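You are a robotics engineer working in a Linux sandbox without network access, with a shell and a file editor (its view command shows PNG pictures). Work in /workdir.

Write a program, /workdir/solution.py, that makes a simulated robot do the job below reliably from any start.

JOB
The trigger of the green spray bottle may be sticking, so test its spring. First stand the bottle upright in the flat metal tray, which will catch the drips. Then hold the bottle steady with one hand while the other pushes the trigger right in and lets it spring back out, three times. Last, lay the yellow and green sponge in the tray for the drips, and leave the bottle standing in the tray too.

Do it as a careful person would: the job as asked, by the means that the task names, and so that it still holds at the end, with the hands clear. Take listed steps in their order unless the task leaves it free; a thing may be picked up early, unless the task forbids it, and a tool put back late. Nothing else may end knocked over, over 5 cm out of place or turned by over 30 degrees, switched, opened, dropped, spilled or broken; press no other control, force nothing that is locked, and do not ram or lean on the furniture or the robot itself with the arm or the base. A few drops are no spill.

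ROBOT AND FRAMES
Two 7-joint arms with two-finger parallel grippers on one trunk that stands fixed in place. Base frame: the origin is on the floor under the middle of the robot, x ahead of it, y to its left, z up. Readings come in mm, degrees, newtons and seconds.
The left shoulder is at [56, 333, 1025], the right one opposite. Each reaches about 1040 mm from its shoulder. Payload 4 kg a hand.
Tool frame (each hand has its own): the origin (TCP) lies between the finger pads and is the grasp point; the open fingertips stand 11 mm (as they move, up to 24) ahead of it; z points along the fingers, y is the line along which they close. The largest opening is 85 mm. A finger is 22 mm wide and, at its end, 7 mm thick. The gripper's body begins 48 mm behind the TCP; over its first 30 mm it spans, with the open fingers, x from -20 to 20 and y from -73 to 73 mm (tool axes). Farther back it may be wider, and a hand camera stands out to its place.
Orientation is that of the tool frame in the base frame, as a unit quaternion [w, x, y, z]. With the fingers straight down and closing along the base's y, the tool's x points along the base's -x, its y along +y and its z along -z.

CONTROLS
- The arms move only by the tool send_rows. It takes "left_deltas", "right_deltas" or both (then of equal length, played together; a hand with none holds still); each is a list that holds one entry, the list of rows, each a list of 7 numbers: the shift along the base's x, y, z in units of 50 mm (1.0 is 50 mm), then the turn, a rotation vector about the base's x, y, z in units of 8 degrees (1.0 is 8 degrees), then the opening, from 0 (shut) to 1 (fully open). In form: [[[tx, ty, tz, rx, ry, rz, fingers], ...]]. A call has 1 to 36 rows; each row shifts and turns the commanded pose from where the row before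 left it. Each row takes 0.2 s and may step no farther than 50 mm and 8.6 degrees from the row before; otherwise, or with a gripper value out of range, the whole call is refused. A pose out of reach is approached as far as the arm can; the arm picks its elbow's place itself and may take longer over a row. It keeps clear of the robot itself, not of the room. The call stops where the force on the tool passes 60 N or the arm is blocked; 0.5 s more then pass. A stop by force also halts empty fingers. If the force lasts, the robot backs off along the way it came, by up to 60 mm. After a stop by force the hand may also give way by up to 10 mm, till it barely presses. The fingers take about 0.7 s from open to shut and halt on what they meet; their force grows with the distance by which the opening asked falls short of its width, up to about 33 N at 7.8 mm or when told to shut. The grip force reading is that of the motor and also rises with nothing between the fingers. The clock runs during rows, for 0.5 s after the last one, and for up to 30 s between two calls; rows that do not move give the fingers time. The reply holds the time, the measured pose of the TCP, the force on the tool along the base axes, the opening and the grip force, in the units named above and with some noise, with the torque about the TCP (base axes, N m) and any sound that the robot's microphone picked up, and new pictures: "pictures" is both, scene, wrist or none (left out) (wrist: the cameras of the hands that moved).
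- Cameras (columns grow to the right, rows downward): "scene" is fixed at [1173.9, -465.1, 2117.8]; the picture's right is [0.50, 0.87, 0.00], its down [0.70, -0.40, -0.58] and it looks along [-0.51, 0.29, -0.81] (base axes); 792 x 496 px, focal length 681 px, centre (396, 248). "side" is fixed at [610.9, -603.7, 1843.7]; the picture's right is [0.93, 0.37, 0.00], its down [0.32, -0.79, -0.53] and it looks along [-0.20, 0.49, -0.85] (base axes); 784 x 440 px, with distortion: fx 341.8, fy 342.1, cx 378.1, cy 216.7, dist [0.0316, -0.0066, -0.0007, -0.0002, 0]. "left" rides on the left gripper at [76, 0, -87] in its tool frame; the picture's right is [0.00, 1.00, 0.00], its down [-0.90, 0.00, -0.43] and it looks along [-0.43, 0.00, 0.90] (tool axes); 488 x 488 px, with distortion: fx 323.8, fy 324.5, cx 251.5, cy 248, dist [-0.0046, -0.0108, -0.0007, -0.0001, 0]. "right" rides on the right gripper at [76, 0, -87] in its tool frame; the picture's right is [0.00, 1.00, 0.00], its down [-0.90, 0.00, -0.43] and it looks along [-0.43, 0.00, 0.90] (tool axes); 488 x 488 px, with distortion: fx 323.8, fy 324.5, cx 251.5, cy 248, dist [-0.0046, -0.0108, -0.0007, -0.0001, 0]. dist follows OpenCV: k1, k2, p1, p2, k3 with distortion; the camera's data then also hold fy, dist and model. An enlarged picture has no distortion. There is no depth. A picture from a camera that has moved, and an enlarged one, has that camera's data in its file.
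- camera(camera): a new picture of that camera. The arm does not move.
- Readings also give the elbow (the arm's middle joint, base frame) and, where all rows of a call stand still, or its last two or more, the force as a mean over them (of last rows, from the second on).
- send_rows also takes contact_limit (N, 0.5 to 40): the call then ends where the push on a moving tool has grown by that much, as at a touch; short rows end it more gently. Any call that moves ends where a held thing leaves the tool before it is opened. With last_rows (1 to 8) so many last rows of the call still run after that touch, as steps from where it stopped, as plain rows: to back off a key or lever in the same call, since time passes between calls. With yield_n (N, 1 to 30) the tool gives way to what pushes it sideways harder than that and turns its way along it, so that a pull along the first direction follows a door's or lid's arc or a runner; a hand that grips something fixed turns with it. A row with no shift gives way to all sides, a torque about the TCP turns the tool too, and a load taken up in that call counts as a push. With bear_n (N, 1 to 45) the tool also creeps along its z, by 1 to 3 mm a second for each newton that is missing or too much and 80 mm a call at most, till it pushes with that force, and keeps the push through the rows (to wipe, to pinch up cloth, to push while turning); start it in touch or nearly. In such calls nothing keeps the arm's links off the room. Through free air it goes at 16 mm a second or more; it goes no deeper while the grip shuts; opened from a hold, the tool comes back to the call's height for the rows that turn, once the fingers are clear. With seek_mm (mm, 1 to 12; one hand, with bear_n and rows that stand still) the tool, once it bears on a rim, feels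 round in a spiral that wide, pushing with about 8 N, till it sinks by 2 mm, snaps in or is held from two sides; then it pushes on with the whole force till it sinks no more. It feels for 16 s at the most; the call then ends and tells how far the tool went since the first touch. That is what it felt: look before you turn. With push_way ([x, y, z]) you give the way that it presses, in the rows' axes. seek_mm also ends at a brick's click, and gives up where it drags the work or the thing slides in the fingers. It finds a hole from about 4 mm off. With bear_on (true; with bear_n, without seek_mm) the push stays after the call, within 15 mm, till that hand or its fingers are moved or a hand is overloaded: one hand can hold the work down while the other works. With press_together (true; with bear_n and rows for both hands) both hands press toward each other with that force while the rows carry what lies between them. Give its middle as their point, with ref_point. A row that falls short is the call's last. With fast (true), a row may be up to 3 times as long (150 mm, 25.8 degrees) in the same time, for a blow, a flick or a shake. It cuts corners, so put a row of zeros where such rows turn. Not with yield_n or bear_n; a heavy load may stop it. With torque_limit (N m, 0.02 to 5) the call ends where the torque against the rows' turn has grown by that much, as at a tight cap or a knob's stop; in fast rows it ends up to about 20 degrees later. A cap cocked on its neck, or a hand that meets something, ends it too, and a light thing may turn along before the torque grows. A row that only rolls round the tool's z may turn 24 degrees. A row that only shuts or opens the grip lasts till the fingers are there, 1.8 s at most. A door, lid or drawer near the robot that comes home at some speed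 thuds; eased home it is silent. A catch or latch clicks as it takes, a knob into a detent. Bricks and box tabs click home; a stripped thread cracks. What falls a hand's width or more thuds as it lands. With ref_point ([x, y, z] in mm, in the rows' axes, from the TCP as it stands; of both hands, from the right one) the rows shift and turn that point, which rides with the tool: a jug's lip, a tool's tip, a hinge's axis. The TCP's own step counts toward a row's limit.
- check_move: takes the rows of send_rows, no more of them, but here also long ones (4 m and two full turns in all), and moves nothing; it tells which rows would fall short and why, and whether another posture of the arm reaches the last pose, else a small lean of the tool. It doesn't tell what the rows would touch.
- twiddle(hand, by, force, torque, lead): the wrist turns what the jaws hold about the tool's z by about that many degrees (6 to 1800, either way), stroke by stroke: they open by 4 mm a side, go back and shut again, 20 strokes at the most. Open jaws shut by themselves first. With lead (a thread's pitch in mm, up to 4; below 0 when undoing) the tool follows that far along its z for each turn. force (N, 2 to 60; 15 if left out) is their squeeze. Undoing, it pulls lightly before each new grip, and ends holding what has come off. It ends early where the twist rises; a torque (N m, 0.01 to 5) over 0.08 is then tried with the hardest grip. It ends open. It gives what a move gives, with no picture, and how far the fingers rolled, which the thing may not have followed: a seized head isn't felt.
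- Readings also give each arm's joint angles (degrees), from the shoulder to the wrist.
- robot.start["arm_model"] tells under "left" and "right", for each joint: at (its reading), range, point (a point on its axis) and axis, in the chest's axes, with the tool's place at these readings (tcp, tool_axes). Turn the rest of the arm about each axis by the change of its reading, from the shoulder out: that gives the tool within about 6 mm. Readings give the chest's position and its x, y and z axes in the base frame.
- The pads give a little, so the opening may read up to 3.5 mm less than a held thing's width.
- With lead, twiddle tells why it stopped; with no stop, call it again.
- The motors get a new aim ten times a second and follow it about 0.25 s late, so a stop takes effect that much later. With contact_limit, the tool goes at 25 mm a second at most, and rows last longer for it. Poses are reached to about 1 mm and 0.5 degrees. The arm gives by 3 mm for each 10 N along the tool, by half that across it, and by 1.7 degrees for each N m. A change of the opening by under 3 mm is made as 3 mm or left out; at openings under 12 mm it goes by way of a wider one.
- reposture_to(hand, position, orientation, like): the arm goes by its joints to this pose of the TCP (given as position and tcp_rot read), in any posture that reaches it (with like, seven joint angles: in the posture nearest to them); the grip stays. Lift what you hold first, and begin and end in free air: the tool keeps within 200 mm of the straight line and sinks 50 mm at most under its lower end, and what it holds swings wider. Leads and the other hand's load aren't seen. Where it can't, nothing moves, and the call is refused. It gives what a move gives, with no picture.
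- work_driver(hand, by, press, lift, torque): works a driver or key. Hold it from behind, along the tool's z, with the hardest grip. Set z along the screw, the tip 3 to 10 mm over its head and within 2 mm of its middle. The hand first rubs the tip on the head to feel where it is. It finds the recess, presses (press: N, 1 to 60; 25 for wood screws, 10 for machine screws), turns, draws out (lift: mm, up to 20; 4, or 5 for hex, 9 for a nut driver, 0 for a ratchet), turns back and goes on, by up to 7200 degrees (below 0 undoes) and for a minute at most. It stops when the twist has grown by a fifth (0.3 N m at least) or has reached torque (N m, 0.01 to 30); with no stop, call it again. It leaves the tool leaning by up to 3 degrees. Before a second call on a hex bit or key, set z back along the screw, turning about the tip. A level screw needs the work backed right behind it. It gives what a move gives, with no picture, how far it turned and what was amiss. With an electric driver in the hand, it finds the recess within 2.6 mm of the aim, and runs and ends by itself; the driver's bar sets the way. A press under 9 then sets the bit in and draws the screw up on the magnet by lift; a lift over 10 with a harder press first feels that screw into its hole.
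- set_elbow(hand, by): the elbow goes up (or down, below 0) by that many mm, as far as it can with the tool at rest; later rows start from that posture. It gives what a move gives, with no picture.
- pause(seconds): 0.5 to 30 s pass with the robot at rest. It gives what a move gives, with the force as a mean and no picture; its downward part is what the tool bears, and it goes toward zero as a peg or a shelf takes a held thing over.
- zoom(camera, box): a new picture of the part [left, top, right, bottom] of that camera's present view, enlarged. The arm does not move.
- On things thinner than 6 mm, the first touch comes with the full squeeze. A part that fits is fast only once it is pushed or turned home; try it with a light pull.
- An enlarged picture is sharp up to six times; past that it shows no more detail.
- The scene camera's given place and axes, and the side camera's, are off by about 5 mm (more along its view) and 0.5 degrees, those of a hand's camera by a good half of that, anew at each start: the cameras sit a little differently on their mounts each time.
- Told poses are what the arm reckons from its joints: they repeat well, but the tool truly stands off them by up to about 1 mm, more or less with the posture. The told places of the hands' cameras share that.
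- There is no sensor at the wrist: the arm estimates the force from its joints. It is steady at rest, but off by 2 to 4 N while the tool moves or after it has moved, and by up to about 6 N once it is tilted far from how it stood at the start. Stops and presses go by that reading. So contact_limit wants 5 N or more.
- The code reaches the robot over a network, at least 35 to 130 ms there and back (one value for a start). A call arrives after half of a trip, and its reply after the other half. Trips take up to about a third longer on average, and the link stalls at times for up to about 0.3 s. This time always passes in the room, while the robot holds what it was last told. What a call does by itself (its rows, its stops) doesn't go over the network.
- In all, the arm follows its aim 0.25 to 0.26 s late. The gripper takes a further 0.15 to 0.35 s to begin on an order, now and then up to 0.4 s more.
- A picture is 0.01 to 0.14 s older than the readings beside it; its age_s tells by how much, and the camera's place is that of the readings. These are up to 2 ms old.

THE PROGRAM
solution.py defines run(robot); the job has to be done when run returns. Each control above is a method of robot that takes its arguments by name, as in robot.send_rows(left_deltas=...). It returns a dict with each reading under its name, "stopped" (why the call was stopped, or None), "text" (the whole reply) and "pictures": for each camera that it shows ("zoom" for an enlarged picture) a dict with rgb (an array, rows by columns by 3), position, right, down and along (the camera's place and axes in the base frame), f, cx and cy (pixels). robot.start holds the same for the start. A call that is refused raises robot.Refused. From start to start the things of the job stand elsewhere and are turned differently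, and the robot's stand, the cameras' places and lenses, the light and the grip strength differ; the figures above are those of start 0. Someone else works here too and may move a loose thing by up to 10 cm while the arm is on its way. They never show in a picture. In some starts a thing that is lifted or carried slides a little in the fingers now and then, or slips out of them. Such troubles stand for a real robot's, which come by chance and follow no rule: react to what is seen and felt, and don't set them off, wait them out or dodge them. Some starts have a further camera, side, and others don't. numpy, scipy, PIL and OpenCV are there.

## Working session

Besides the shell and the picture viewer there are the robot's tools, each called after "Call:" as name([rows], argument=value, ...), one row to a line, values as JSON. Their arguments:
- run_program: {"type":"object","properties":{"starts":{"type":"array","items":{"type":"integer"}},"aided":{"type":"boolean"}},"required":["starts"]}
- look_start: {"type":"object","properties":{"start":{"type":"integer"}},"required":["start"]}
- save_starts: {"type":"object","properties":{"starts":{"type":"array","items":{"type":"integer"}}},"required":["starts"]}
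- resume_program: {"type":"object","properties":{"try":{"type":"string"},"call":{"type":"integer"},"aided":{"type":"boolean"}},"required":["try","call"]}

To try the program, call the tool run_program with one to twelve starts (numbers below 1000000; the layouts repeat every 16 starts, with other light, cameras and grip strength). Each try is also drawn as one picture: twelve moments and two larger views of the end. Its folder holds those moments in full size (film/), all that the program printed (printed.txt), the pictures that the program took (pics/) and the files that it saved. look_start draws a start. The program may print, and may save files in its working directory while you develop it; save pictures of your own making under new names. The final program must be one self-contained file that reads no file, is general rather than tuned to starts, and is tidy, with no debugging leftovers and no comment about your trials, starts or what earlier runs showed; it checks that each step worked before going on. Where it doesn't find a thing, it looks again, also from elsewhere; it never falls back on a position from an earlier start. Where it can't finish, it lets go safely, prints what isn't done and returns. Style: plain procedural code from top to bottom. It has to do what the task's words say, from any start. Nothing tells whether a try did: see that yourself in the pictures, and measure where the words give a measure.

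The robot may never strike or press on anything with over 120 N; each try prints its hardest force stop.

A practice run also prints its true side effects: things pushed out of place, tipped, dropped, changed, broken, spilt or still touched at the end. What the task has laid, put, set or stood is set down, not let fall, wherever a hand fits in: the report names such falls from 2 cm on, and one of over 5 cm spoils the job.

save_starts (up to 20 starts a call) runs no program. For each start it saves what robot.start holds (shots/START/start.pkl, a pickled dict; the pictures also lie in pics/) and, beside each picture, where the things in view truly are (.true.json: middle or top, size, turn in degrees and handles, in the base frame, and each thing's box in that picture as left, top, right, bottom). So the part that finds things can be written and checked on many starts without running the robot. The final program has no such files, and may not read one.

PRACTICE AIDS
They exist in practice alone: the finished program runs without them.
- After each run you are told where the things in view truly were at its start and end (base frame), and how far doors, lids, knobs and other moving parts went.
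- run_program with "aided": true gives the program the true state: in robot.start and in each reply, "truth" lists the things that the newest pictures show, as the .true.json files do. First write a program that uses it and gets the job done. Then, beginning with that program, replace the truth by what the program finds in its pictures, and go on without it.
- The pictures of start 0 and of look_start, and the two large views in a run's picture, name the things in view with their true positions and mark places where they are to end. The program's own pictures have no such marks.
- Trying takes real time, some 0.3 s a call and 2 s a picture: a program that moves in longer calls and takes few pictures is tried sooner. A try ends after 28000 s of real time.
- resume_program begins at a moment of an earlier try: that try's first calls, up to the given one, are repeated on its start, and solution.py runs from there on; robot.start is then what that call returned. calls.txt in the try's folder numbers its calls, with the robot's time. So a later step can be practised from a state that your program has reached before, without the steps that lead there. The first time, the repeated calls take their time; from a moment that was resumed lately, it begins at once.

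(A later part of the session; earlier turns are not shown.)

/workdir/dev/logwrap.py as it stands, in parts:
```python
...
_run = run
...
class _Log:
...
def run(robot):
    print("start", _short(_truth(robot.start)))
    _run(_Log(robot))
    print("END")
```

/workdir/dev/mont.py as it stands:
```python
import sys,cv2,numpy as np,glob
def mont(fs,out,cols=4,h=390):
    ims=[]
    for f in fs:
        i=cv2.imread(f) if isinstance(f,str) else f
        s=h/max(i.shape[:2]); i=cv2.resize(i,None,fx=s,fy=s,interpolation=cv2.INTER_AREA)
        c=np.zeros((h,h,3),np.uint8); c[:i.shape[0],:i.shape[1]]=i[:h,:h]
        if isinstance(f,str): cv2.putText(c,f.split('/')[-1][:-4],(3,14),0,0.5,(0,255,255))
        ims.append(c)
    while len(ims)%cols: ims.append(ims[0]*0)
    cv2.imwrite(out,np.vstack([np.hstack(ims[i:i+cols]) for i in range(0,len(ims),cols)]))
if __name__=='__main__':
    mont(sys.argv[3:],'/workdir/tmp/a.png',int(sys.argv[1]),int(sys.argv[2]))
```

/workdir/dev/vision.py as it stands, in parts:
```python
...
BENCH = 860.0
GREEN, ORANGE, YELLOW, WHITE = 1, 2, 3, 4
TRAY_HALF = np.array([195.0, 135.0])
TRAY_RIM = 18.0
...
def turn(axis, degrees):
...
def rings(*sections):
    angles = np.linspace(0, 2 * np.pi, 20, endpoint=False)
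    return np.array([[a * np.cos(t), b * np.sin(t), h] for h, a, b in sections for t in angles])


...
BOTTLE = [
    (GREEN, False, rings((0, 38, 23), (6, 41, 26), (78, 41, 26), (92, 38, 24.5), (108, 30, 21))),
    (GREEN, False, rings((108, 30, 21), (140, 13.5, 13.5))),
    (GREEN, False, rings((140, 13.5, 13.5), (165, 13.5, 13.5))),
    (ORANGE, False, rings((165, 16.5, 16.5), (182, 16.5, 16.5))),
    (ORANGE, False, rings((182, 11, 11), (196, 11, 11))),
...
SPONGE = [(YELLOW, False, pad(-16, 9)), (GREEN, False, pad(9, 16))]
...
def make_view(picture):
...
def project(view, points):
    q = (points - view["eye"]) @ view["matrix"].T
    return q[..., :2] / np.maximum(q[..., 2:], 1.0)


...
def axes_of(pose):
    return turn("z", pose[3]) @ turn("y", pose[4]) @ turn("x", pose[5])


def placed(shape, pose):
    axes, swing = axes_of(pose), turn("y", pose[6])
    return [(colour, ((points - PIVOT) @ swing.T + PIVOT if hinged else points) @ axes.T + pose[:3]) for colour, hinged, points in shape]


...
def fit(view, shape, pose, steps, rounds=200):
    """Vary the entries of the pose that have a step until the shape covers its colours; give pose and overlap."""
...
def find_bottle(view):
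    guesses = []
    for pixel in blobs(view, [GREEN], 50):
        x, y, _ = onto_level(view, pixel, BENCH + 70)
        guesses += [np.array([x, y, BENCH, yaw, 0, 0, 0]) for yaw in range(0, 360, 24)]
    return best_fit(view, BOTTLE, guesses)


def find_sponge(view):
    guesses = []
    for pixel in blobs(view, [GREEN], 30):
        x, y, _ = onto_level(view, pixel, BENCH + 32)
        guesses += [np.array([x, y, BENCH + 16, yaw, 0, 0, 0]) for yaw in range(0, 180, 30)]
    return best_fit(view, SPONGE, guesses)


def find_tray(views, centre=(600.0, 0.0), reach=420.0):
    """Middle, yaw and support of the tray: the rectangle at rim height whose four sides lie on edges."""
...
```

View /workdir/runs/009_start0/film.png

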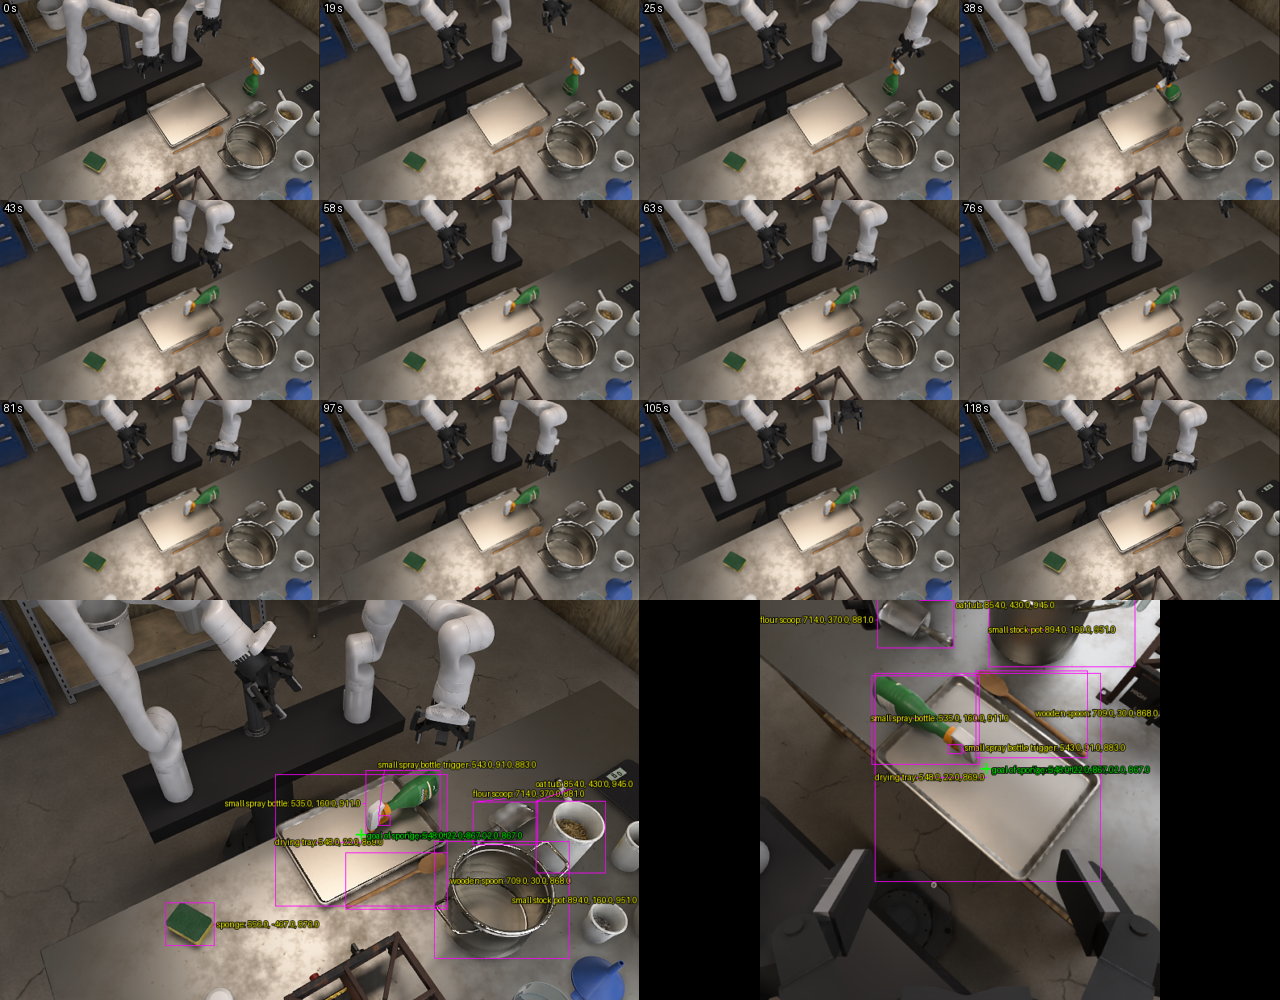

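```bash
cd /workdir && for s in 1 2; do echo == $s; grep -n "press \|change\|test_trigger\|presses" runs/009_start$s/printed.txt | cut -c1-200 | sed 's/ T([^)]*) S([^)]*)//' | head -32; grep "change\|presses" runs/009_start$s/printed.txt | cut -c1-60; done; ls runs/009_start1/pics | tr '\n' ' '
```

```text
== 1
32:#26 t36.8 move<shift<stand_bottle l [524, 70, 1050] w32.9 g36.5 F[-1.9, 1.5, -4.3] q[21, 33, -16, 62, 8, 87, 55] B(524,69,864 -89 t0) g-0.0 stopped in row 11 (left ha
40:#33 t41.2 move<take_head<test_trigger l [522, 72, 1131] w85.2 g0.0 F[-0.4, -0.2, -0.4] q[22, 32, -16, 48, 9, 100, 57] B(524,69,864 -89 t0) g-0.0 
41:#34 camera left take_head<test_trigger B(524,69,864 -89 t0) g-0.0
43:#35 t42.1 move<take_head<test_trigger l [523, 72, 1123] w85.2 g0.0 F[0.3, -0.5, 0.4] q[22, 32, -16, 50, 9, 99, 58] B(524,69,864 -89 t0) g-0.0 
44:#36 t45.6 move<take_head<test_trigger l [523, 71, 1051] w85.2 g0.0 F[-1.8, 0.3, 0.6] q[21, 32, -16, 63, 9, 86, 57] B(524,69,864 -89 t0) g-0.0 
45:#37 camera left take_head<test_trigger B(524,69,864 -89 t0) g-0.0
47:#38 t48.0 set_jaws<take_head<test_trigger l [523, 71, 1051] w32.9 g36.8 F[-1.7, 0.3, 0.8] q[20, 32, -16, 63, 9, 86, 57] B(524,69,864 -89 t0) g-0.0 
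48:#39 t49.9 set_jaws<test_trigger<run r [357, -140, 1260] w0.0 g29.8 F[0.4, 0.0, 0.9] q[31, -21, 0, 96, -1, 65, 2] B(524,69,864 -89 t0) g-0.0 
49:#41 t53.0 move<travel<test_trigger r [518, -119, 1059] w0.0 g29.4 F[-0.3, 0.1, -0.1] q[4, 46, 24, 105, -88, 111, 60] B(524,69,864 -89 t0) g-0.0 
50:#42 t54.3 move<test_trigger<run r [520, -28, 1028] w0.0 g29.6 F[0.7, 0.2, 0.2] q[7, 48, 12, 106, -94, 98, 63] B(524,69,864 -89 t0) g-0.0 
51:#43 camera right test_trigger<run B(524,69,864 -89 t0) g-0.0
52:    B(524,69,864 -89 t0) g-0.0  press 22.0 0.0 -0.1 22.2 -0.0 32.9
53:    B(524,69,864 -89 t0) g-0.0  press 24.5 0.0 -0.1 25.0 0.4 32.9
54:    B(524,69,864 -89 t0) g-0.0  press 27.0 0.0 0.0 26.9 0.5 32.9
55:    B(524,69,864 -89 t0) g-0.0  press 29.5 0.0 0.3 27.5 2.2 32.9
56:    B(524,70,864 -89 t0) g0.9  press 32.0 0.0 1.1 28.3 4.3 32.9
57:    B(524,70,864 -89 t0) g3.8  press 34.5 1.1 1.3 29.8 5.9 32.9
58:    B(524,70,864 -89 t0) g7.1  press 37.0 2.4 1.0 32.4 6.8 32.9
59:    B(524,70,864 -89 t0) g9.8  press 39.5 3.4 0.9 34.2 7.8 32.9
60:    B(524,70,864 -89 t0) g13.6  press 42.0 4.4 0.6 36.7 9.4 32.9
61:    B(525,70,864 -89 t0) g16.8  press 44.5 5.0 0.6 38.7 9.8 32.9
62:    B(525,70,864 -89 t0) g19.3  press 47.0 5.6 0.7 40.4 10.5 32.9
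63:    B(525,70,864 -89 t0) g20.0  press 49.5 6.4 1.2 40.9 12.5 32.9
64:    B(526,71,864 -89 t0) g20.0  press 52.0 7.5 2.1 41.4 15.8 32.9
65:    B(524,70,864 -89 t0) g-0.0#58 camera right test_trigger<run B(524,70,864 -89 t0) g-0.0 T(542,-20 -90) S(487,-399,876)
66:change 0.02227602
67:    B(524,70,864 -89 t0) g-0.0  press 22.0 0.0 0.1 20.8 -0.0 32.9
68:    B(524,70,864 -89 t0) g-0.0  press 24.5 0.0 0.2 23.9 -1.3 32.9
69:    B(524,70,864 -89 t0) g-0.0  press 27.0 0.0 0.2 25.4 -1.0 32.9
70:    B(524,70,864 -89 t0) g-0.0  press 29.5 0.0 0.5 27.3 -0.1 32.9
71:    B(525,70,864 -89 t0) g-0.0  press 32.0 0.0 1.0 27.6 2.6 32.9
72:    B(525,71,864 -89 t0) g2.4  press 34.5 1.0 1.3 29.3 5.9 32.9
#26 t36.8 move<shift<stand_bottle l [524, 70, 1050] w32.9 g3
change 0.02227602
change 0.014799824
change 0.022860423
presses 3
== 2
33:#28 t41.1 move<shift<stand_bottle l [618, 81, 1052] w32.8 g40.1 F[-1.1, -1.1, -3.6] q[21, 46, -8, 37, 6, 98, 63] B(618,80,864 -90 t0) g-0.0 stopped in row 11 (left han
44:#38 t46.3 move<take_head<test_trigger l [621, 107, 1128] w85.2 g0.1 F[0.5, -2.3, -1.1] q[10, 41, -10, 36, -11, 99, 73] B(620,80,864 -90 t0) g-0.0 
45:#39 camera left take_head<test_trigger B(620,80,864 -90 t0) g-0.0
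47:#40 t47.2 move<take_head<test_trigger l [617, 102, 1119] w85.2 g0.1 F[0.3, 0.3, -0.2] q[10, 39, -9, 40, -12, 96, 71] B(620,80,864 -90 t0) g-0.0 
48:#41 t50.6 move<take_head<test_trigger l [617, 80, 1050] w85.2 g0.0 F[1.0, -0.2, 2.2] q[11, 39, -10, 52, -11, 83, 72] B(620,80,864 -90 t0) g-0.0 
49:#42 camera left take_head<test_trigger B(620,80,864 -90 t0) g-0.0
51:#43 t52.9 set_jaws<take_head<test_trigger l [618, 80, 1050] w32.8 g39.4 F[1.0, -1.2, 2.0] q[11, 39, -10, 52, -11, 83, 72] B(618,80,864 -90 t1) g-0.0 
52:#44 t54.7 set_jaws<test_trigger<run r [430, -120, 1260] w0.0 g32.1 F[-2.8, -1.1, -0.2] q[28, -11, -1, 90, -1, 61, 1] B(618,80,864 -90 t1) g-0.0 
53:#46 t58.1 move<travel<test_trigger r [620, -114, 1058] w0.0 g32.1 F[0.1, 0.6, 2.5] q[-4, 54, 10, 79, -89, 103, 44] B(618,80,864 -90 t1) g-0.0 
54:#47 t59.6 move<test_trigger<run r [619, -24, 1028] w0.0 g32.2 F[-0.1, -0.1, 3.1] q[3, 56, 6, 82, -93, 95, 48] B(618,80,864 -90 t1) g-0.0 
55:#48 camera right test_trigger<run B(618,80,864 -90 t1) g-0.0
56:    B(618,80,864 -90 t1) g-0.0  press 22.0 0.0 -0.2 21.9 -0.1 32.8
57:    B(618,80,864 -90 t1) g-0.0  press 24.5 0.0 -0.1 24.7 -1.1 32.8
58:    B(618,80,864 -90 t1) g-0.0  press 27.0 0.0 -0.1 26.8 -0.1 32.8
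59:    B(618,80,864 -90 t1) g-0.0  press 29.5 0.0 -0.1 30.3 0.4 32.8
60:    B(618,80,864 -90 t1) g-0.0  press 32.0 0.0 -0.1 32.1 0.2 32.8
61:    B(618,80,864 -90 t1) g-0.0  press 34.5 0.0 -0.0 34.1 0.3 32.8
62:    B(618,80,864 -90 t1) g-0.0  press 37.0 0.0 0.6 34.4 2.6 32.8
63:    B(618,80,864 -89 t1) g1.7  press 39.5 0.0 1.3 35.4 3.6 32.8
64:    B(618,80,864 -89 t1) g4.6  press 42.0 1.3 0.9 37.6 6.3 32.8
65:    B(619,80,864 -89 t1) g7.3  press 44.5 2.2 1.3 39.4 6.8 32.8
66:    B(619,80,864 -89 t0) g10.2  press 47.0 3.5 0.6 41.5 7.5 32.8
67:    B(619,80,864 -89 t1) g13.6  press 49.5 4.1 0.7 43.9 9.1 32.8
68:    B(619,80,864 -89 t0) g16.2  press 52.0 4.8 0.5 45.5 9.4 32.8
69:    B(619,80,864 -89 t0) g19.1  press 54.5 5.3 0.8 47.4 9.5 32.8
70:    B(619,81,864 -89 t0) g20.0  press 57.0 6.0 1.5 48.0 13.5 32.8
71:    B(620,81,864 -89 t0) g20.0  press 59.5 7.5 1.6 48.5 15.6 32.8
72:    B(617,78,864 -90 t1) g-0.0#66 camera right test_trigger<run B(617,78,864 -90 t1) g-0.0 T(630,-7 -90) S(707,-583,876)
73:change 0.02536479
74:    B(617,78,864 -90 t1) g-0.0  press 22.0 0.0 0.3 22.7 0.2 32.8
75:    B(617,78,864 -90 t1) g-0.0  press 24.5 0.0 0.2 24.7 0.6 32.8
76:    B(617,78,864 -90 t1) g-0.0  press 27.0 0.0 0.2 26.8 0.6 32.8
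#28 t41.1 move<shift<stand_bottle l [618, 81, 1052] w32.8 g4
change 0.02536479
change 0.023737617
change 0.026212964
presses 3
000_left.json 000_left.png 000_right.json 000_right.png 000_scene.json 000_scene.png 000_side.json 000_side.png 005_left.json 005_left.png 008_right.json 008_right.png 010_left.json 010_left.png 011_right.json 011_right.png 018_left.json 018_left.png 022_left.json 022_left.png 026_right.json 026_right.png 030_right.json 030_right.png 035_left.json 035_left.png 036_right.json 036_right.png 040_left.json 040_left.png 044_left.json 044_left.png 051_right.json 051_right.png 068_right.json 068_right.png 085_right.json 085_right.png 102_right.json 102_right.png 111_left.json 111_left.png 117_right.json 117_right.png 122_right.json 122_right.png 124_right.json 124_right.png 130_right.json 130_right.png 131_left.json 131_left.png 135_right.json 135_right.png 144_right.json 144_right.png 
```

```bash
cd /workdir && python3 dev/mont.py 3 488 runs/009_start1/pics/131_left.png runs/009_start1/pics/026_right.png runs/009_start1/pics/030_right.png runs/009_start1/pics/051_right.png runs/009_start1/pics/044_left.png runs/009_start1/pics/130_right.png
```

```text
(no output)
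```

View /workdir/tmp/a.png

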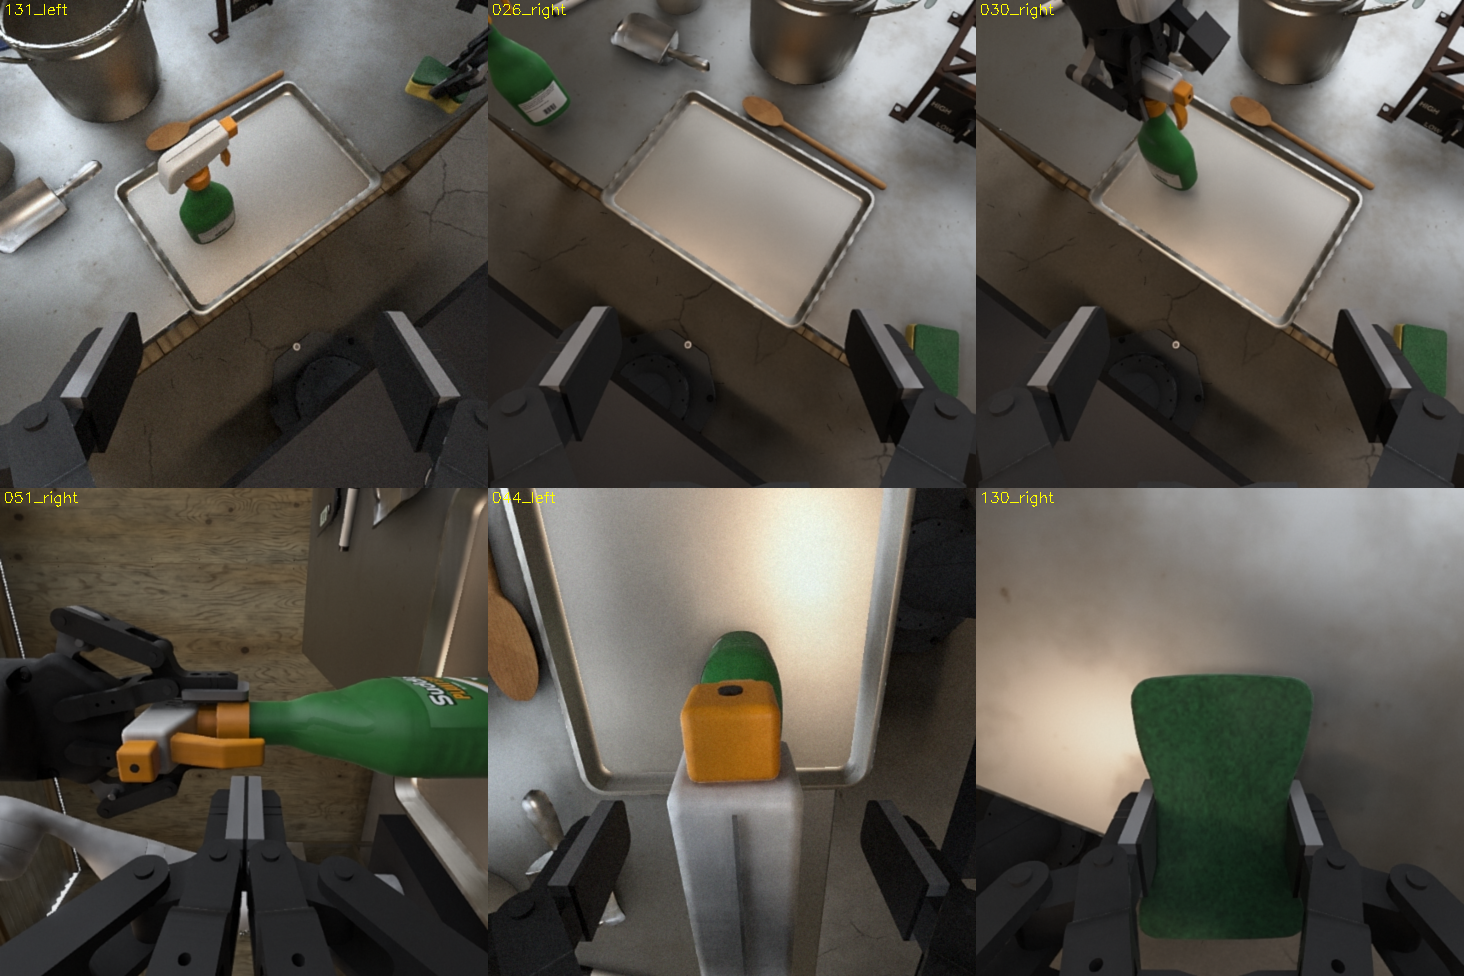

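```bash
cd /workdir && cat > dev/main.py <<'E'


TRAY_FLOOR = 4.0
COLLAR = (174.0, 33.0)
HEAD = (207.0, 24.0)
LIFT = 40.0
SHOULDERS = {"left": np.array([56.0, 333.0]), "right": np.array([56.0, -333.0])}
SIDE = {"left": 1.0, "right": -1.0}
OTHER = {"left": "right", "right": "left"}
UP = np.array([0.0, 0.0, 1.0])


def wrap(degrees, period=360.0):
    return (degrees + period / 2) % period - period / 2


def bearing(vector):
    return math.degrees(math.atan2(vector[1], vector[0]))


def rotvec(matrix):
    return Rotation.from_matrix(matrix).as_rotvec(degrees=True)


def hand_axes(yaw, pitch=0.0, roll=0.0):
    return turn("z", yaw) @ turn("x", roll) @ turn("y", -pitch) @ np.diag([1.0, -1.0, -1.0])


def backed(pose, by):
    return pose[0] - by * pose[1][:, 2], pose[1]


def raised(pose, by):
    return pose[0] + by * UP, pose[1]


def hand_pose(rig, hand):
    w, x, y, z = rig["now"][hand + "_tcp_rot"]
    return np.array(rig["now"][hand + "_position"], float), Rotation.from_quat([x, y, z, w]).as_matrix()


def force_on(rig, hand):
    return np.array(rig["now"][hand + "_ft_force"], float)


def width_of(rig, hand):
    return rig["now"][hand + "_grip_width"]


def row(shift, spin, opening):
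    return [float(v) for v in (*(np.asarray(shift) / 50), *(np.asarray(spin) / 8), opening)]


def stages(start, end, long_way, step, swing):
    x, y, z, w = Rotation.from_matrix(end[1] @ start[1].T).as_quat()
    yaw = wrap(2 * math.degrees(math.atan2(z, w)))
    if long_way:
        yaw -= math.copysign(360, yaw)
    lean = rotvec(turn("z", -yaw) @ end[1] @ start[1].T)
    shift = end[0] - start[0]
    n = max(1, math.ceil(np.linalg.norm(shift) / step), math.ceil((abs(yaw) + np.linalg.norm(lean)) / swing))
    return [(start[0] + shift * s, turn("z", yaw * s) @ Rotation.from_rotvec(lean * s, degrees=True).as_matrix() @ start[1]) for s in np.linspace(0, 1, n + 1)]


def rows_through(poses, opening):
    return [row(b[0] - a[0], rotvec(b[1] @ a[1].T), opening) for a, b in zip(poses, poses[1:])]


def in_reach(rig, hand, rows):
    try:
        return "fall short" not in rig["robot"].check_move(**{hand + "_deltas": [rows]})["text"]
    except rig["robot"].Refused:
        return False


def route(rig, hand, poses):
    """For each leg through these poses, whether the wrist has to turn the long way round; None if out of reach."""
    start, rows, ways = hand_pose(rig, hand), [], []
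    for end in poses:
        far_turn = np.linalg.norm(rotvec(end[1] @ start[1].T)) > 40
        for long_way in (False, True)[:1 + far_turn]:
            leg = rows_through(stages(start, end, long_way, 250, 40), rig["opening"][hand])
            if in_reach(rig, hand, rows + leg):
                break
        else:
            return None
        start, rows, ways = end, rows + leg, ways + [long_way]
    return ways


def arrived(rig, hand, pose):
    position, axes = hand_pose(rig, hand)
    return np.linalg.norm(position - pose[0]) < 5 and np.linalg.norm(rotvec(axes @ pose[1].T)) < 3


def move(rig, hand, pose, long_way=False, step=40.0, **options):
    rows = rows_through(stages(hand_pose(rig, hand), pose, long_way, step, 8.0), rig["opening"][hand])
    for i in range(0, len(rows), 36):
        rig["now"] = rig["robot"].send_rows(**{hand + "_deltas": [rows[i:i + 36]]}, **options)
        if rig["now"]["stopped"]:
            break
    return arrived(rig, hand, pose)


def swing_to(rig, hand, pose, **posture):
    x, y, z, w = Rotation.from_matrix(pose[1]).as_quat().tolist()
    try:
        rig["now"] = rig["robot"].reposture_to(hand=hand, position=pose[0].tolist(), orientation=[w, x, y, z], **posture)
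    except rig["robot"].Refused:
        return False
    return arrived(rig, hand, pose)


def travel(rig, hand, pose):
    ways = route(rig, hand, [pose])
    return bool(ways) and move(rig, hand, pose, ways[0])


def set_jaws(rig, hand, width):
    rig["opening"][hand] = width / 85
    rig["now"] = rig["robot"].send_rows(**{hand + "_deltas": [[row(np.zeros(3), np.zeros(3), width / 85)]]})


def rise(rig, hand):
    position, axes = hand_pose(rig, hand)
    if position[2] < BENCH + 320:
        for back in (0.0, 0.08, 0.2):
            pose = np.append(position[:2] + back * (SHOULDERS[hand] - position[:2]), BENCH + 330), axes
            if route(rig, hand, [pose]):
                break
        move(rig, hand, pose)


def set_down(rig, hand):
    """Lower what the hand holds until it rests, let go and draw back."""
    if width_of(rig, hand) > 15:
        position, axes = hand_pose(rig, hand)
        move(rig, hand, (position - UP * (LIFT + 12), axes), step=5, contact_limit=7)
    let_go(rig, hand)


def let_go(rig, hand):
    set_jaws(rig, hand, 85)
    move(rig, hand, backed(hand_pose(rig, hand), 80), step=20)


def look(rig, camera):
    return make_view(rig["robot"].camera(camera=camera)["pictures"][camera])


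def perch(rig, hand, point, standoff):
    """Bring the hand's camera high over the near side of a point, with the elbow up."""
    outward = point[:2] - SHOULDERS[hand]
    distance = np.linalg.norm(outward)
    radius = np.clip(distance - standoff, 330, 540)
    pitch = 17 + math.degrees(math.atan2(distance - radius - 30, 480))
    pose = np.append(SHOULDERS[hand] + outward * radius / distance, BENCH + 400), hand_axes(bearing(outward), pitch)
    if not arrived(rig, hand, pose):
        rise(rig, hand)
        if not swing_to(rig, hand, pose, like=[-SIDE[hand] * bearing(outward), -10, 0, 90, 0, 70, 0]):
            travel(rig, hand, pose)


def search(rig, hand, finder, hint):
    spots = [] if hint is None else [hint]
    spots += [np.array([x, SIDE[hand] * y]) for x, y in ((600, 400), (600, 80), (560, 680), (780, 300))]
    for spot in spots:
        perch(rig, hand, spot, 150)
        pose, score = finder(look(rig, hand))
        if score > 0.6 and np.linalg.norm(pose[:2] - spot[:2]) > 150:
            perch(rig, hand, pose, 150)
            pose, score = finder(look(rig, hand))
        if score > 0.65:
            return pose
    return None


def from_fixed_cameras(views, finder):
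    pose, score = max((finder(view) for view in views), key=lambda f: f[1])
    return pose if score > 0.6 else None


def offset(a, b):
    return np.linalg.norm(a[:2] - b[:2]) + 0.7 * abs(wrap(a[3] - b[3]))


def see_tray(rig, hand):
    middle, yaw, support = find_tray([look(rig, hand)], rig["tray"][0], 150)
    if support > 0.2:
        rig["tray"] = middle, yaw
    return support > 0.2


def locate_tray(rig, hand, hint):
    for spot in (hint, np.array([560.0, 0.0]), np.array([560.0, -220.0]), np.array([560.0, 220.0])):
        perch(rig, hand, spot, 230)
        middle, yaw, support = find_tray([look(rig, hand)], spot, 250)
        if support > 0.2:
            rig["tray"] = middle, yaw
            return True
    return False


def tray_place(rig, hand, along):
    """The point this far from the tray's middle toward the end on this hand's side."""
    middle, yaw = rig["tray"]
    axes = turn("z", 90 * SIDE[hand] + wrap(yaw - 90, 180))[:2, :2]
    across = np.clip((np.array([540.0, middle[1]]) - middle) @ axes[:, 1], -30, 30)
    return middle + axes @ [along, across]


def inside_tray(rig, points):
    """How far points lie inside the tray's outer edge."""
    middle, yaw = rig["tray"]
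    return (TRAY_HALF - np.abs((points[..., :2] - middle) @ turn("z", yaw)[:2, :2])).min(axis=-1)


def footprint(bottle):
    return rings((0, 41, 26), (0, 20, 13)) @ turn("z", bottle[3]).T + bottle[:3]


def over_rim(rig, bottle):
    depth = inside_tray(rig, footprint(bottle))
    return depth.max() > -8 and depth.min() < TRAY_RIM + 8


def stands_in_tray(rig, bottle):
    return inside_tray(rig, footprint(bottle)).min() > TRAY_RIM


def bottle_way(rig, hand, bottle):
    """Where the bottle has yet to pass: beside the tray, broadside over the rim, and turned to face the other hand."""
    def at(along, yaw):
        return np.array([*tray_place(rig, hand, along), BENCH, yaw, 0, 0, 0])

    broadside = bottle[3] + wrap(rig["tray"][1] + 90 - bottle[3], 180)
    way = [at(250, broadside), at(85, broadside), at(85, -90 * SIDE[hand])]
    if stands_in_tray(rig, bottle):
        return way[2:] if offset(bottle, way[2]) > 30 or abs(wrap(bottle[3] - way[2][3])) > 12 else []
    return way[1:] if offset(bottle, way[0]) < 45 else way


def head_grips(rig, hand, bottle):
    """Grips from above as (turn from the nozzle, lean toward the nozzle, roll, part), the deepest and straightest first."""
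    present = bearing(hand_pose(rig, hand)[1][:, 0])
    spins = sorted((0, 180), key=lambda spin: abs(wrap(bottle[3] + spin - present)))
    for part, leans, rolls in ((COLLAR, (0, -18, 12, -36), (0,)), (HEAD, (0, -20, 20, -38, 38), (0, 7, -7))):
        for roll in rolls:
            for lean in leans:
                for spin in spins:
                    yield spin, lean, roll, part


def head_pose(bottle, grip):
    spin, lean, roll, part = grip
    axes = hand_axes(bottle[3], -lean, roll) @ turn("z", spin)
    return bottle[:3] + UP * part[0] - (13 if part == COLLAR else 3) * axes[:, 2], axes


def holds(rig, hand, grip):
    return abs(width_of(rig, hand) - grip[3][1]) < 3.5


def on_its_floor(rig, view, bottle):
    bottle = bottle.copy()
    bottle[2] = BENCH + TRAY_FLOOR * (inside_tray(rig, bottle) > 0)
    return fit(view, BOTTLE, bottle, [4, 4, 0, 4, 0, 0, 0])


def refit_bottle(rig, hand, bottle):
    view = look(rig, hand)
    pose, score = on_its_floor(rig, view, bottle)
    if score < 0.72:
        found, better = find_bottle(view)
        if better > score:
            pose, score = on_its_floor(rig, view, found)
    return pose if score > 0.6 else None


def take_head(rig, hand, bottle, way):
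    """Close the hand on the bottle so that it can go on along this way; give its pose and the grip, or None."""
    for _ in range(4):
        for grip in head_grips(rig, hand, bottle):
            held = head_pose(bottle, grip)
            onward = [raised(head_pose(place, grip), LIFT) for place in [bottle] + way[:3 if grip[3] == COLLAR else 1]]
            ways = route(rig, hand, [backed(held, 80), held] + (onward if way else []))
            if ways:
                break
        else:
            return None
        if not move(rig, hand, backed(held, 80), ways[0]):
            return None
        seen = refit_bottle(rig, hand, bottle)
        if seen is None:
            return None
        moved, bottle = offset(seen, bottle), seen
        if moved > 20:
            continue
        held = head_pose(bottle, grip)
        move(rig, hand, backed(held, 70))
        if move(rig, hand, held, step=10, contact_limit=8):
            seen = refit_bottle(rig, hand, bottle)
            if seen is not None and offset(seen, bottle) < 10:
                set_jaws(rig, hand, 0)
                if holds(rig, hand, grip):
                    return bottle, grip
        let_go(rig, hand)
    return None


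def held_place(rig, hand, grip):
    position, axes = hand_pose(rig, hand)
    x, y, _ = position + 13 * axes[:, 2]
    return np.array([x, y, BENCH, bearing(axes[:, 1]) + 90 + grip[0], 0, 0, 0])


def carry(rig, hand, grip, goal):
    """Carry the bottle in short steps. Once it slides or meets something, go only as far as level ground and give False."""
    end = raised(head_pose(goal, grip), LIFT)
    ways = route(rig, hand, [end])
    if not ways:
        return False
    extra = 0.0
    for stage in stages(hand_pose(rig, hand), end, ways[0], 30, 24)[1:]:
        before = force_on(rig, hand)
        move(rig, hand, raised(stage, extra), step=10, contact_limit=5)
        if extra or not holds(rig, hand, grip) or np.linalg.norm(force_on(rig, hand) - before) > 3.5:
            if width_of(rig, hand) < 15 or not over_rim(rig, held_place(rig, hand, grip)):
                return False
            if not extra:
                extra = 26.0 if not holds(rig, hand, grip) else 6.0
                move(rig, hand, raised(hand_pose(rig, hand), extra), step=10)
    return not extra


def stand_bottle(rig, hand, bottle):
    """Stand the bottle in the tray, facing the other hand; give its pose, or None."""
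    in_view = False
    for _ in range(10):
        bottle = bottle if in_view else search(rig, hand, find_bottle, bottle)
        if bottle is None or not (see_tray(rig, OTHER[hand]) or locate_tray(rig, OTHER[hand], rig["tray"][0])):
            return None
        way = bottle_way(rig, hand, bottle)
        if not way:
            return bottle
        taken = take_head(rig, hand, bottle, way)
        in_view = False
        if taken is None:
            continue
        bottle, grip = taken
        move(rig, hand, raised(head_pose(np.array([*bottle[:2], BENCH, *bottle[3:]]), grip), LIFT), step=10)
        for _ in range(6 if grip[3] == COLLAR else 1):
            if not way or not holds(rig, hand, grip) or not carry(rig, hand, grip, way[0]):
                break
            see_tray(rig, OTHER[hand])
            way = bottle_way(rig, hand, way[0])
        bottle = held_place(rig, hand, grip)
        set_down(rig, hand)
        seen = refit_bottle(rig, hand, bottle)
        if seen is not None:
            bottle, in_view = seen, True
    return None


def press_trigger(rig, holder, way):
    """Push in small steps, the holder bracing against them, until the hands come no nearer; then draw back."""
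    pusher = OTHER[holder]
    home, start, unloaded = hand_pose(rig, holder)[0], hand_pose(rig, pusher)[0], force_on(rig, pusher)
    pushed = braced = drift = 0.0
    touch, closed, right_in = None, [], False

    def both(pushes, braces):
        return {hand + "_deltas": [[row(step * way, np.zeros(3), 0) for step in steps]] for hand, steps in ((pusher, pushes), (holder, braces))}

    for step in [20.0] + [2.5] * 30:
        brace = 0.0 if touch is None else drift
        rig["now"] = rig["robot"].send_rows(**both([step], [-brace]))
        pushed, braced = pushed + step, braced + brace
        drift = (hand_pose(rig, holder)[0] - home) @ way
        closed.append((hand_pose(rig, pusher)[0] - start) @ way - drift)
        force = (unloaded - force_on(rig, pusher)) @ way
        print("  press", round(pushed, 1), round(braced, 1), round(drift, 1), round(closed[-1], 1), round(force, 1), width_of(rig, holder))
        if touch is None and drift > 0.7:
            touch = closed[-1]
        right_in = touch is not None and closed[-1] - touch > 9 and closed[-1] - closed[-3] < 1.5
        if right_in or force > 50 or closed[-1] > 58 or rig["now"]["stopped"]:
            break
    rig["now"] = rig["robot"].send_rows(**both([(28 - pushed) / 2] * 2 + [-28], [braced / 2] * 2 + [0]))
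    return right_in


def trigger_change(before, after, window):
    (left, top), (right, bottom) = window
    template = before[ORANGE][top:bottom, left:right]
    around = after[ORANGE][max(top - 12, 0):bottom + 12, max(left - 12, 0):right + 12]
    return cv2.matchTemplate(around, template, cv2.TM_SQDIFF).min() / max(template.sum(), 1)


def test_trigger(rig, holder, bottle):
    pusher = OTHER[holder]
    taken = take_head(rig, holder, bottle, [])
    if taken is None:
        return 0
    bottle = taken[0]
    way = -axes_of(bottle)[:, 0]
    camera_side = np.cross(way, UP) * SIDE[holder]
    ready = (bottle[:3] + UP * 164 - way * (46 + 24 + 30), np.column_stack([camera_side, np.cross(way, camera_side), way]))
    set_jaws(rig, pusher, 0)
    away = raised(backed(ready, 90), 30)
    if not travel(rig, pusher, away) or not move(rig, pusher, ready, step=25):
        return 0
    before = look(rig, pusher)
    pixels = project(before, np.vstack([points for colour, points in placed(BOTTLE, bottle) if colour == ORANGE]))
    window = np.clip([pixels.min(axis=0) - 12, pixels.max(axis=0) + 12], 0, None).astype(int)
    count = 0
    for _ in range(3):
        count += press_trigger(rig, holder, way)
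        print("change", trigger_change(before, look(rig, pusher), window))
    move(rig, pusher, away)
    let_go(rig, holder)
    return count


def sponge_grips(hand, sponge):
    outward = bearing(sponge[:2] - SHOULDERS[hand])
    yaw = outward + wrap(sponge[3] - outward, 180)
    for pitch, roll in ((20, 0), (38, 0), (30, 12), (30, -12), (0, 0), (50, 0), (30, 24), (30, -24)):
        yield yaw - sponge[3], pitch, roll


def sponge_pose(sponge, grip):
    axes = hand_axes(sponge[3] + grip[0], grip[1], grip[2])
    return sponge[:3] + UP * (8 + 0.5 * abs(grip[2])) - 6 * axes[:, 2], axes


def refit_sponge(view, sponge):
    pose, score = fit(view, SPONGE, sponge, [4, 4, 0, 4, 0, 0, 0])
    if score < 0.7:
        pose, score = max((pose, score), find_sponge(view), key=lambda f: f[1])
    if score > 0.6:
        pose[3] = sponge[3] + wrap(pose[3] - sponge[3], 180)
        return pose
    return None


def take_sponge(rig, hand, sponge):
    for _ in range(4):
        for grip in sponge_grips(hand, sponge):
            held = sponge_pose(sponge, grip)
            ways = route(rig, hand, [backed(held, 140), backed(held, 55), held])
            if ways:
                break
        else:
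            return None
        if not move(rig, hand, backed(held, 140), ways[0]):
            return None
        seen = refit_sponge(look(rig, hand), sponge)
        if seen is not None and offset(seen, sponge) < 20:
            sponge = seen
            move(rig, hand, backed(sponge_pose(sponge, grip), 55))
            seen = refit_sponge(look(rig, hand), sponge)
        if seen is None:
            return None
        moved, sponge = offset(seen, sponge), seen
        held = sponge_pose(sponge, grip)
        if moved < 20:
            move(rig, hand, backed(held, 50))
            if move(rig, hand, held, step=10, contact_limit=7):
                set_jaws(rig, hand, 44)
                return sponge, grip
        move(rig, hand, backed(held, 140))
    return None


def lay_sponge(rig, hand, sponge):
    for _ in range(5):
        set_jaws(rig, hand, 85)
        sponge = search(rig, hand, find_sponge, sponge)
        if sponge is None:
            return False
        if inside_tray(rig, sponge) > 65:
            return True
        taken = take_sponge(rig, hand, sponge)
        if taken is None:
            continue
        grip = taken[1]
        move(rig, hand, raised(hand_pose(rig, hand), LIFT), step=12)
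        look(rig, hand)
        see_tray(rig, OTHER[hand])
        sponge = np.array([*tray_place(rig, hand, 75), BENCH + TRAY_FLOOR + 16, -grip[0], 0, 0, 0])
        down = sponge_pose(sponge, grip)
        ways = route(rig, hand, [raised(down, LIFT - TRAY_FLOOR)])
        move(rig, hand, raised(down, LIFT - TRAY_FLOOR), ways[0], step=20)
        look(rig, hand)
        move(rig, hand, down, step=5, contact_limit=7)
        let_go(rig, hand)
    return False


def run(robot):
    rig = {"robot": robot, "now": robot.start, "opening": {"left": 1.0, "right": 1.0}}
    views = [make_view(robot.start["pictures"][camera]) for camera in ("scene", "side") if camera in robot.start["pictures"]]
    bottle, sponge = from_fixed_cameras(views, find_bottle), from_fixed_cameras(views, find_sponge)
    holder, pusher = "left", "right"
    for hand in SIDE:
        rise(rig, hand)
    perch(rig, holder, np.array([600.0, 400.0]) if bottle is None else bottle, 150)
    locate_tray(rig, pusher, find_tray(views)[0])
    bottle = stand_bottle(rig, holder, bottle)
    print("stood", bottle)
    if bottle is None:
        return
    print("presses", test_trigger(rig, holder, bottle))
    perch(rig, holder, rig["tray"][0], 250)
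    print("sponge", lay_sponge(rig, pusher, sponge))
E
python3 - <<'E'
s=open('/workdir/dev/logwrap.py').read()
s=s.replace('''    _run(_Log(robot))
    print("END")''','''    _run(_Log(robot))
    print("END" + " " * 3000)''')
open('/workdir/dev/logwrap.py','w').write(s)
E
cat > dev/build.sh <<'E'
cd /workdir && cat dev/vision.py dev/main.py dev/logwrap.py > solution.py && python3 -c "import solution"
E
sh dev/build.sh
```

```text
(no output)
```

Call:
run_program(starts=[0,13,3,4,5,6], aided=true)

```text
start 0: the program ran to its end; ended at 173 s after 164 calls; force stops 0; side effects: none; picture: runs/010_start0/film.png
truly, at the start (base frame, mm): small spray bottle middle [579.0, 465.0, 972.0], turned -4.0 degrees; drying tray middle [544.0, 80.0, 869.0], turned -90.0 degrees; small spray bottle trigger middle [548.0, 467.0, 1040.0], turned to -0.0 degrees (shut 0.0, open 20.0); sponge middle [556.0, -467.0, 876.0]; wooden spoon middle [709.0, 30.0, 868.0], turned 88.0 degrees
truly, at the end (base frame, mm): small spray bottle middle [539.0, 151.0, 976.0], turned 93.0 degrees; drying tray middle [544.0, 80.0, 869.0], turned -90.0 degrees; small spray bottle trigger middle [541.0, 120.0, 1044.0], turned to -0.0 degrees (shut 0.0, open 20.0); sponge middle [541.0, 5.0, 880.0]
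truly, parts that move: small spray bottle trigger turns from 0 (shut) to 20 (open) degrees: -0 at the start, -0 to 20 on the way, -0 at the end; kitchen scale tare button slides from 0 (shut) to 2 (open) mm: -0 at the start, -0 to -0 on the way, -0 at the end; bench burner knob turns from 0 (shut) to 160 (open) degrees: 0 at the start, 0 to 0 on the way, 0 at the end; bench burner spark button slides from 0 (shut) to 6 (open) mm: -0 at the start, -0 to -0 on the way, -0 at the end; dial turns from 0 (shut) to 355 (open) degrees: 0 at the start, 0 to 0 on the way, 0 at the end

start 13: the program ran to its end; ended at 36 s after 22 calls; force stops 0; side effects: none; picture: runs/010_start13/film.png
truly, at the start (base frame, mm): small spray bottle middle [643.0, 424.0, 972.0], turned -170.0 degrees; drying tray middle [584.0, 56.0, 869.0], turned -88.0 degrees; small spray bottle trigger middle [674.0, 430.0, 1040.0], turned to -0.0 degrees (shut 0.0, open 20.0); sponge middle [800.0, -346.0, 876.0]
truly, at the end (base frame, mm): small spray bottle middle [643.0, 424.0, 972.0], turned -170.0 degrees; drying tray middle [584.0, 56.0, 869.0], turned -88.0 degrees; small spray bottle trigger middle [674.0, 430.0, 1040.0], turned to -0.0 degrees (shut 0.0, open 20.0); sponge middle [800.0, -346.0, 876.0]
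truly, parts that move: small spray bottle trigger turns from 0 (shut) to 20 (open) degrees: -0 at the start, -0 to -0 on the way, -0 at the end

start 3: the program ran to its end; ended at 193 s after 189 calls; force stops 0; side effects: none; picture: runs/010_start3/film.png
truly, at the start (base frame, mm): small spray bottle middle [531.0, 462.0, 972.0], turned 144.0 degrees; drying tray middle [548.0, -20.0, 869.0], turned -90.0 degrees; small spray bottle trigger middle [556.0, 444.0, 1040.0], turned to -0.0 degrees (shut 0.0, open 20.0); sponge middle [548.0, -443.0, 876.0]; wooden spoon middle [713.0, -70.0, 868.0], turned 88.0 degrees
truly, at the end (base frame, mm): small spray bottle middle [539.0, 56.0, 976.0], turned 99.0 degrees; drying tray middle [548.0, -20.0, 869.0], turned -90.0 degrees; small spray bottle trigger middle [544.0, 26.0, 1044.0], turned to -0.0 degrees (shut 0.0, open 20.0); sponge middle [539.0, -96.0, 880.0]
truly, parts that move: small spray bottle trigger turns from 0 (shut) to 20 (open) degrees: -0 at the start, -0 to 20 on the way, -0 at the end; kitchen scale tare button slides from 0 (shut) to 2 (open) mm: -0 at the start, -0 to -0 on the way, -0 at the end; bench burner knob turns from 0 (shut) to 160 (open) degrees: 0 at the start, 0 to 0 on the way, 0 at the end; bench burner spark button slides from 0 (shut) to 6 (open) mm: -0 at the start, -0 to -0 on the way, -0 at the end; dial turns from 0 (shut) to 355 (open) degrees: 0 at the start, 0 to 0 on the way, 0 at the end

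start 4: the program ran to its end; ended at 195 s after 199 calls; force stops 0; side effects: none; picture: runs/010_start4/film.png
truly, at the start (base frame, mm): small spray bottle middle [567.0, 505.0, 972.0], turned 173.0 degrees; drying tray middle [532.0, 80.0, 869.0], turned -90.0 degrees; small spray bottle trigger middle [597.0, 501.0, 1040.0], turned to -0.0 degrees (shut 0.0, open 20.0); sponge middle [612.0, -269.0, 876.0]
truly, at the end (base frame, mm): small spray bottle middle [540.0, 154.0, 976.0], turned 90.0 degrees; drying tray middle [532.0, 80.0, 869.0], turned -90.0 degrees; small spray bottle trigger middle [540.0, 123.0, 1044.0], turned to -0.0 degrees (shut 0.0, open 20.0); sponge middle [540.0, 0.0, 880.0]
truly, parts that move: small spray bottle trigger turns from 0 (shut) to 20 (open) degrees: -0 at the start, -0 to 20 on the way, -0 at the end; kitchen scale tare button slides from 0 (shut) to 2 (open) mm: -0 at the start, -0 to -0 on the way, -0 at the end; bench burner knob turns from 0 (shut) to 160 (open) degrees: 0 at the start, 0 to 0 on the way, 0 at the end; bench burner spark button slides from 0 (shut) to 6 (open) mm: -0 at the start, -0 to -0 on the way, -0 at the end; dial turns from 0 (shut) to 355 (open) degrees: 0 at the start, 0 to 0 on the way, 0 at the end

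start 5: the program ran to its end; ended at 155 s after 149 calls; force stops 0; side effects: none; picture: runs/010_start5/film.png
truly, at the start (base frame, mm): small spray bottle middle [553.0, 291.0, 972.0], turned 166.0 degrees; drying tray middle [591.0, -20.0, 869.0], turned -90.0 degrees; small spray bottle trigger middle [583.0, 283.0, 1040.0], turned to -0.0 degrees (shut 0.0, open 20.0); sponge middle [597.0, -439.0, 876.0]; wooden spoon middle [756.0, -70.0, 868.0], turned 88.0 degrees
truly, at the end (base frame, mm): small spray bottle middle [559.0, 56.0, 976.0], turned 89.0 degrees; drying tray middle [591.0, -20.0, 869.0], turned -90.0 degrees; small spray bottle trigger middle [559.0, 26.0, 1044.0], turned to -0.0 degrees (shut 0.0, open 20.0); sponge middle [560.0, -98.0, 880.0]
truly, parts that move: small spray bottle trigger turns from 0 (shut) to 20 (open) degrees: -0 at the start, -0 to 20 on the way, -0 at the end; kitchen scale tare button slides from 0 (shut) to 2 (open) mm: -0 at the start, -0 to -0 on the way, -0 at the end; bench burner knob turns from 0 (shut) to 160 (open) degrees: 0 at the start, 0 to 0 on the way, 0 at the end; bench burner spark button slides from 0 (shut) to 6 (open) mm: -0 at the start, -0 to -0 on the way, -0 at the end; dial turns from 0 (shut) to 355 (open) degrees: 0 at the start, 0 to 0 on the way, 0 at the end

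start 6: the program ran to its end; ended at 153 s after 145 calls; force stops 0; side effects: none; picture: runs/010_start6/film.png
truly, at the start (base frame, mm): small spray bottle middle [554.0, 353.0, 972.0], turned 152.0 degrees; drying tray middle [599.0, 80.0, 869.0], turned -90.0 degrees; small spray bottle trigger middle [581.0, 339.0, 1040.0], turned to -0.0 degrees (shut 0.0, open 20.0); sponge middle [647.0, -342.0, 876.0]
truly, at the end (base frame, mm): small spray bottle middle [574.0, 156.0, 976.0], turned 91.0 degrees; drying tray middle [599.0, 80.0, 869.0], turned -90.0 degrees; small spray bottle trigger middle [574.0, 125.0, 1044.0], turned to -0.0 degrees (shut 0.0, open 20.0); sponge middle [568.0, 4.0, 880.0]
truly, parts that move: small spray bottle trigger turns from 0 (shut) to 20 (open) degrees: -0 at the start, -0 to 20 on the way, -0 at the end; bench burner knob turns from 0 (shut) to 160 (open) degrees: 0 at the start, 0 to 0 on the way, 0 at the end; bench burner spark button slides from 0 (shut) to 6 (open) mm: -0 at the start, -0 to -0 on the way, -0 at the end; dial turns from 0 (shut) to 355 (open) degrees: 0 at the start, 0 to 0 on the way, 0 at the end
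```

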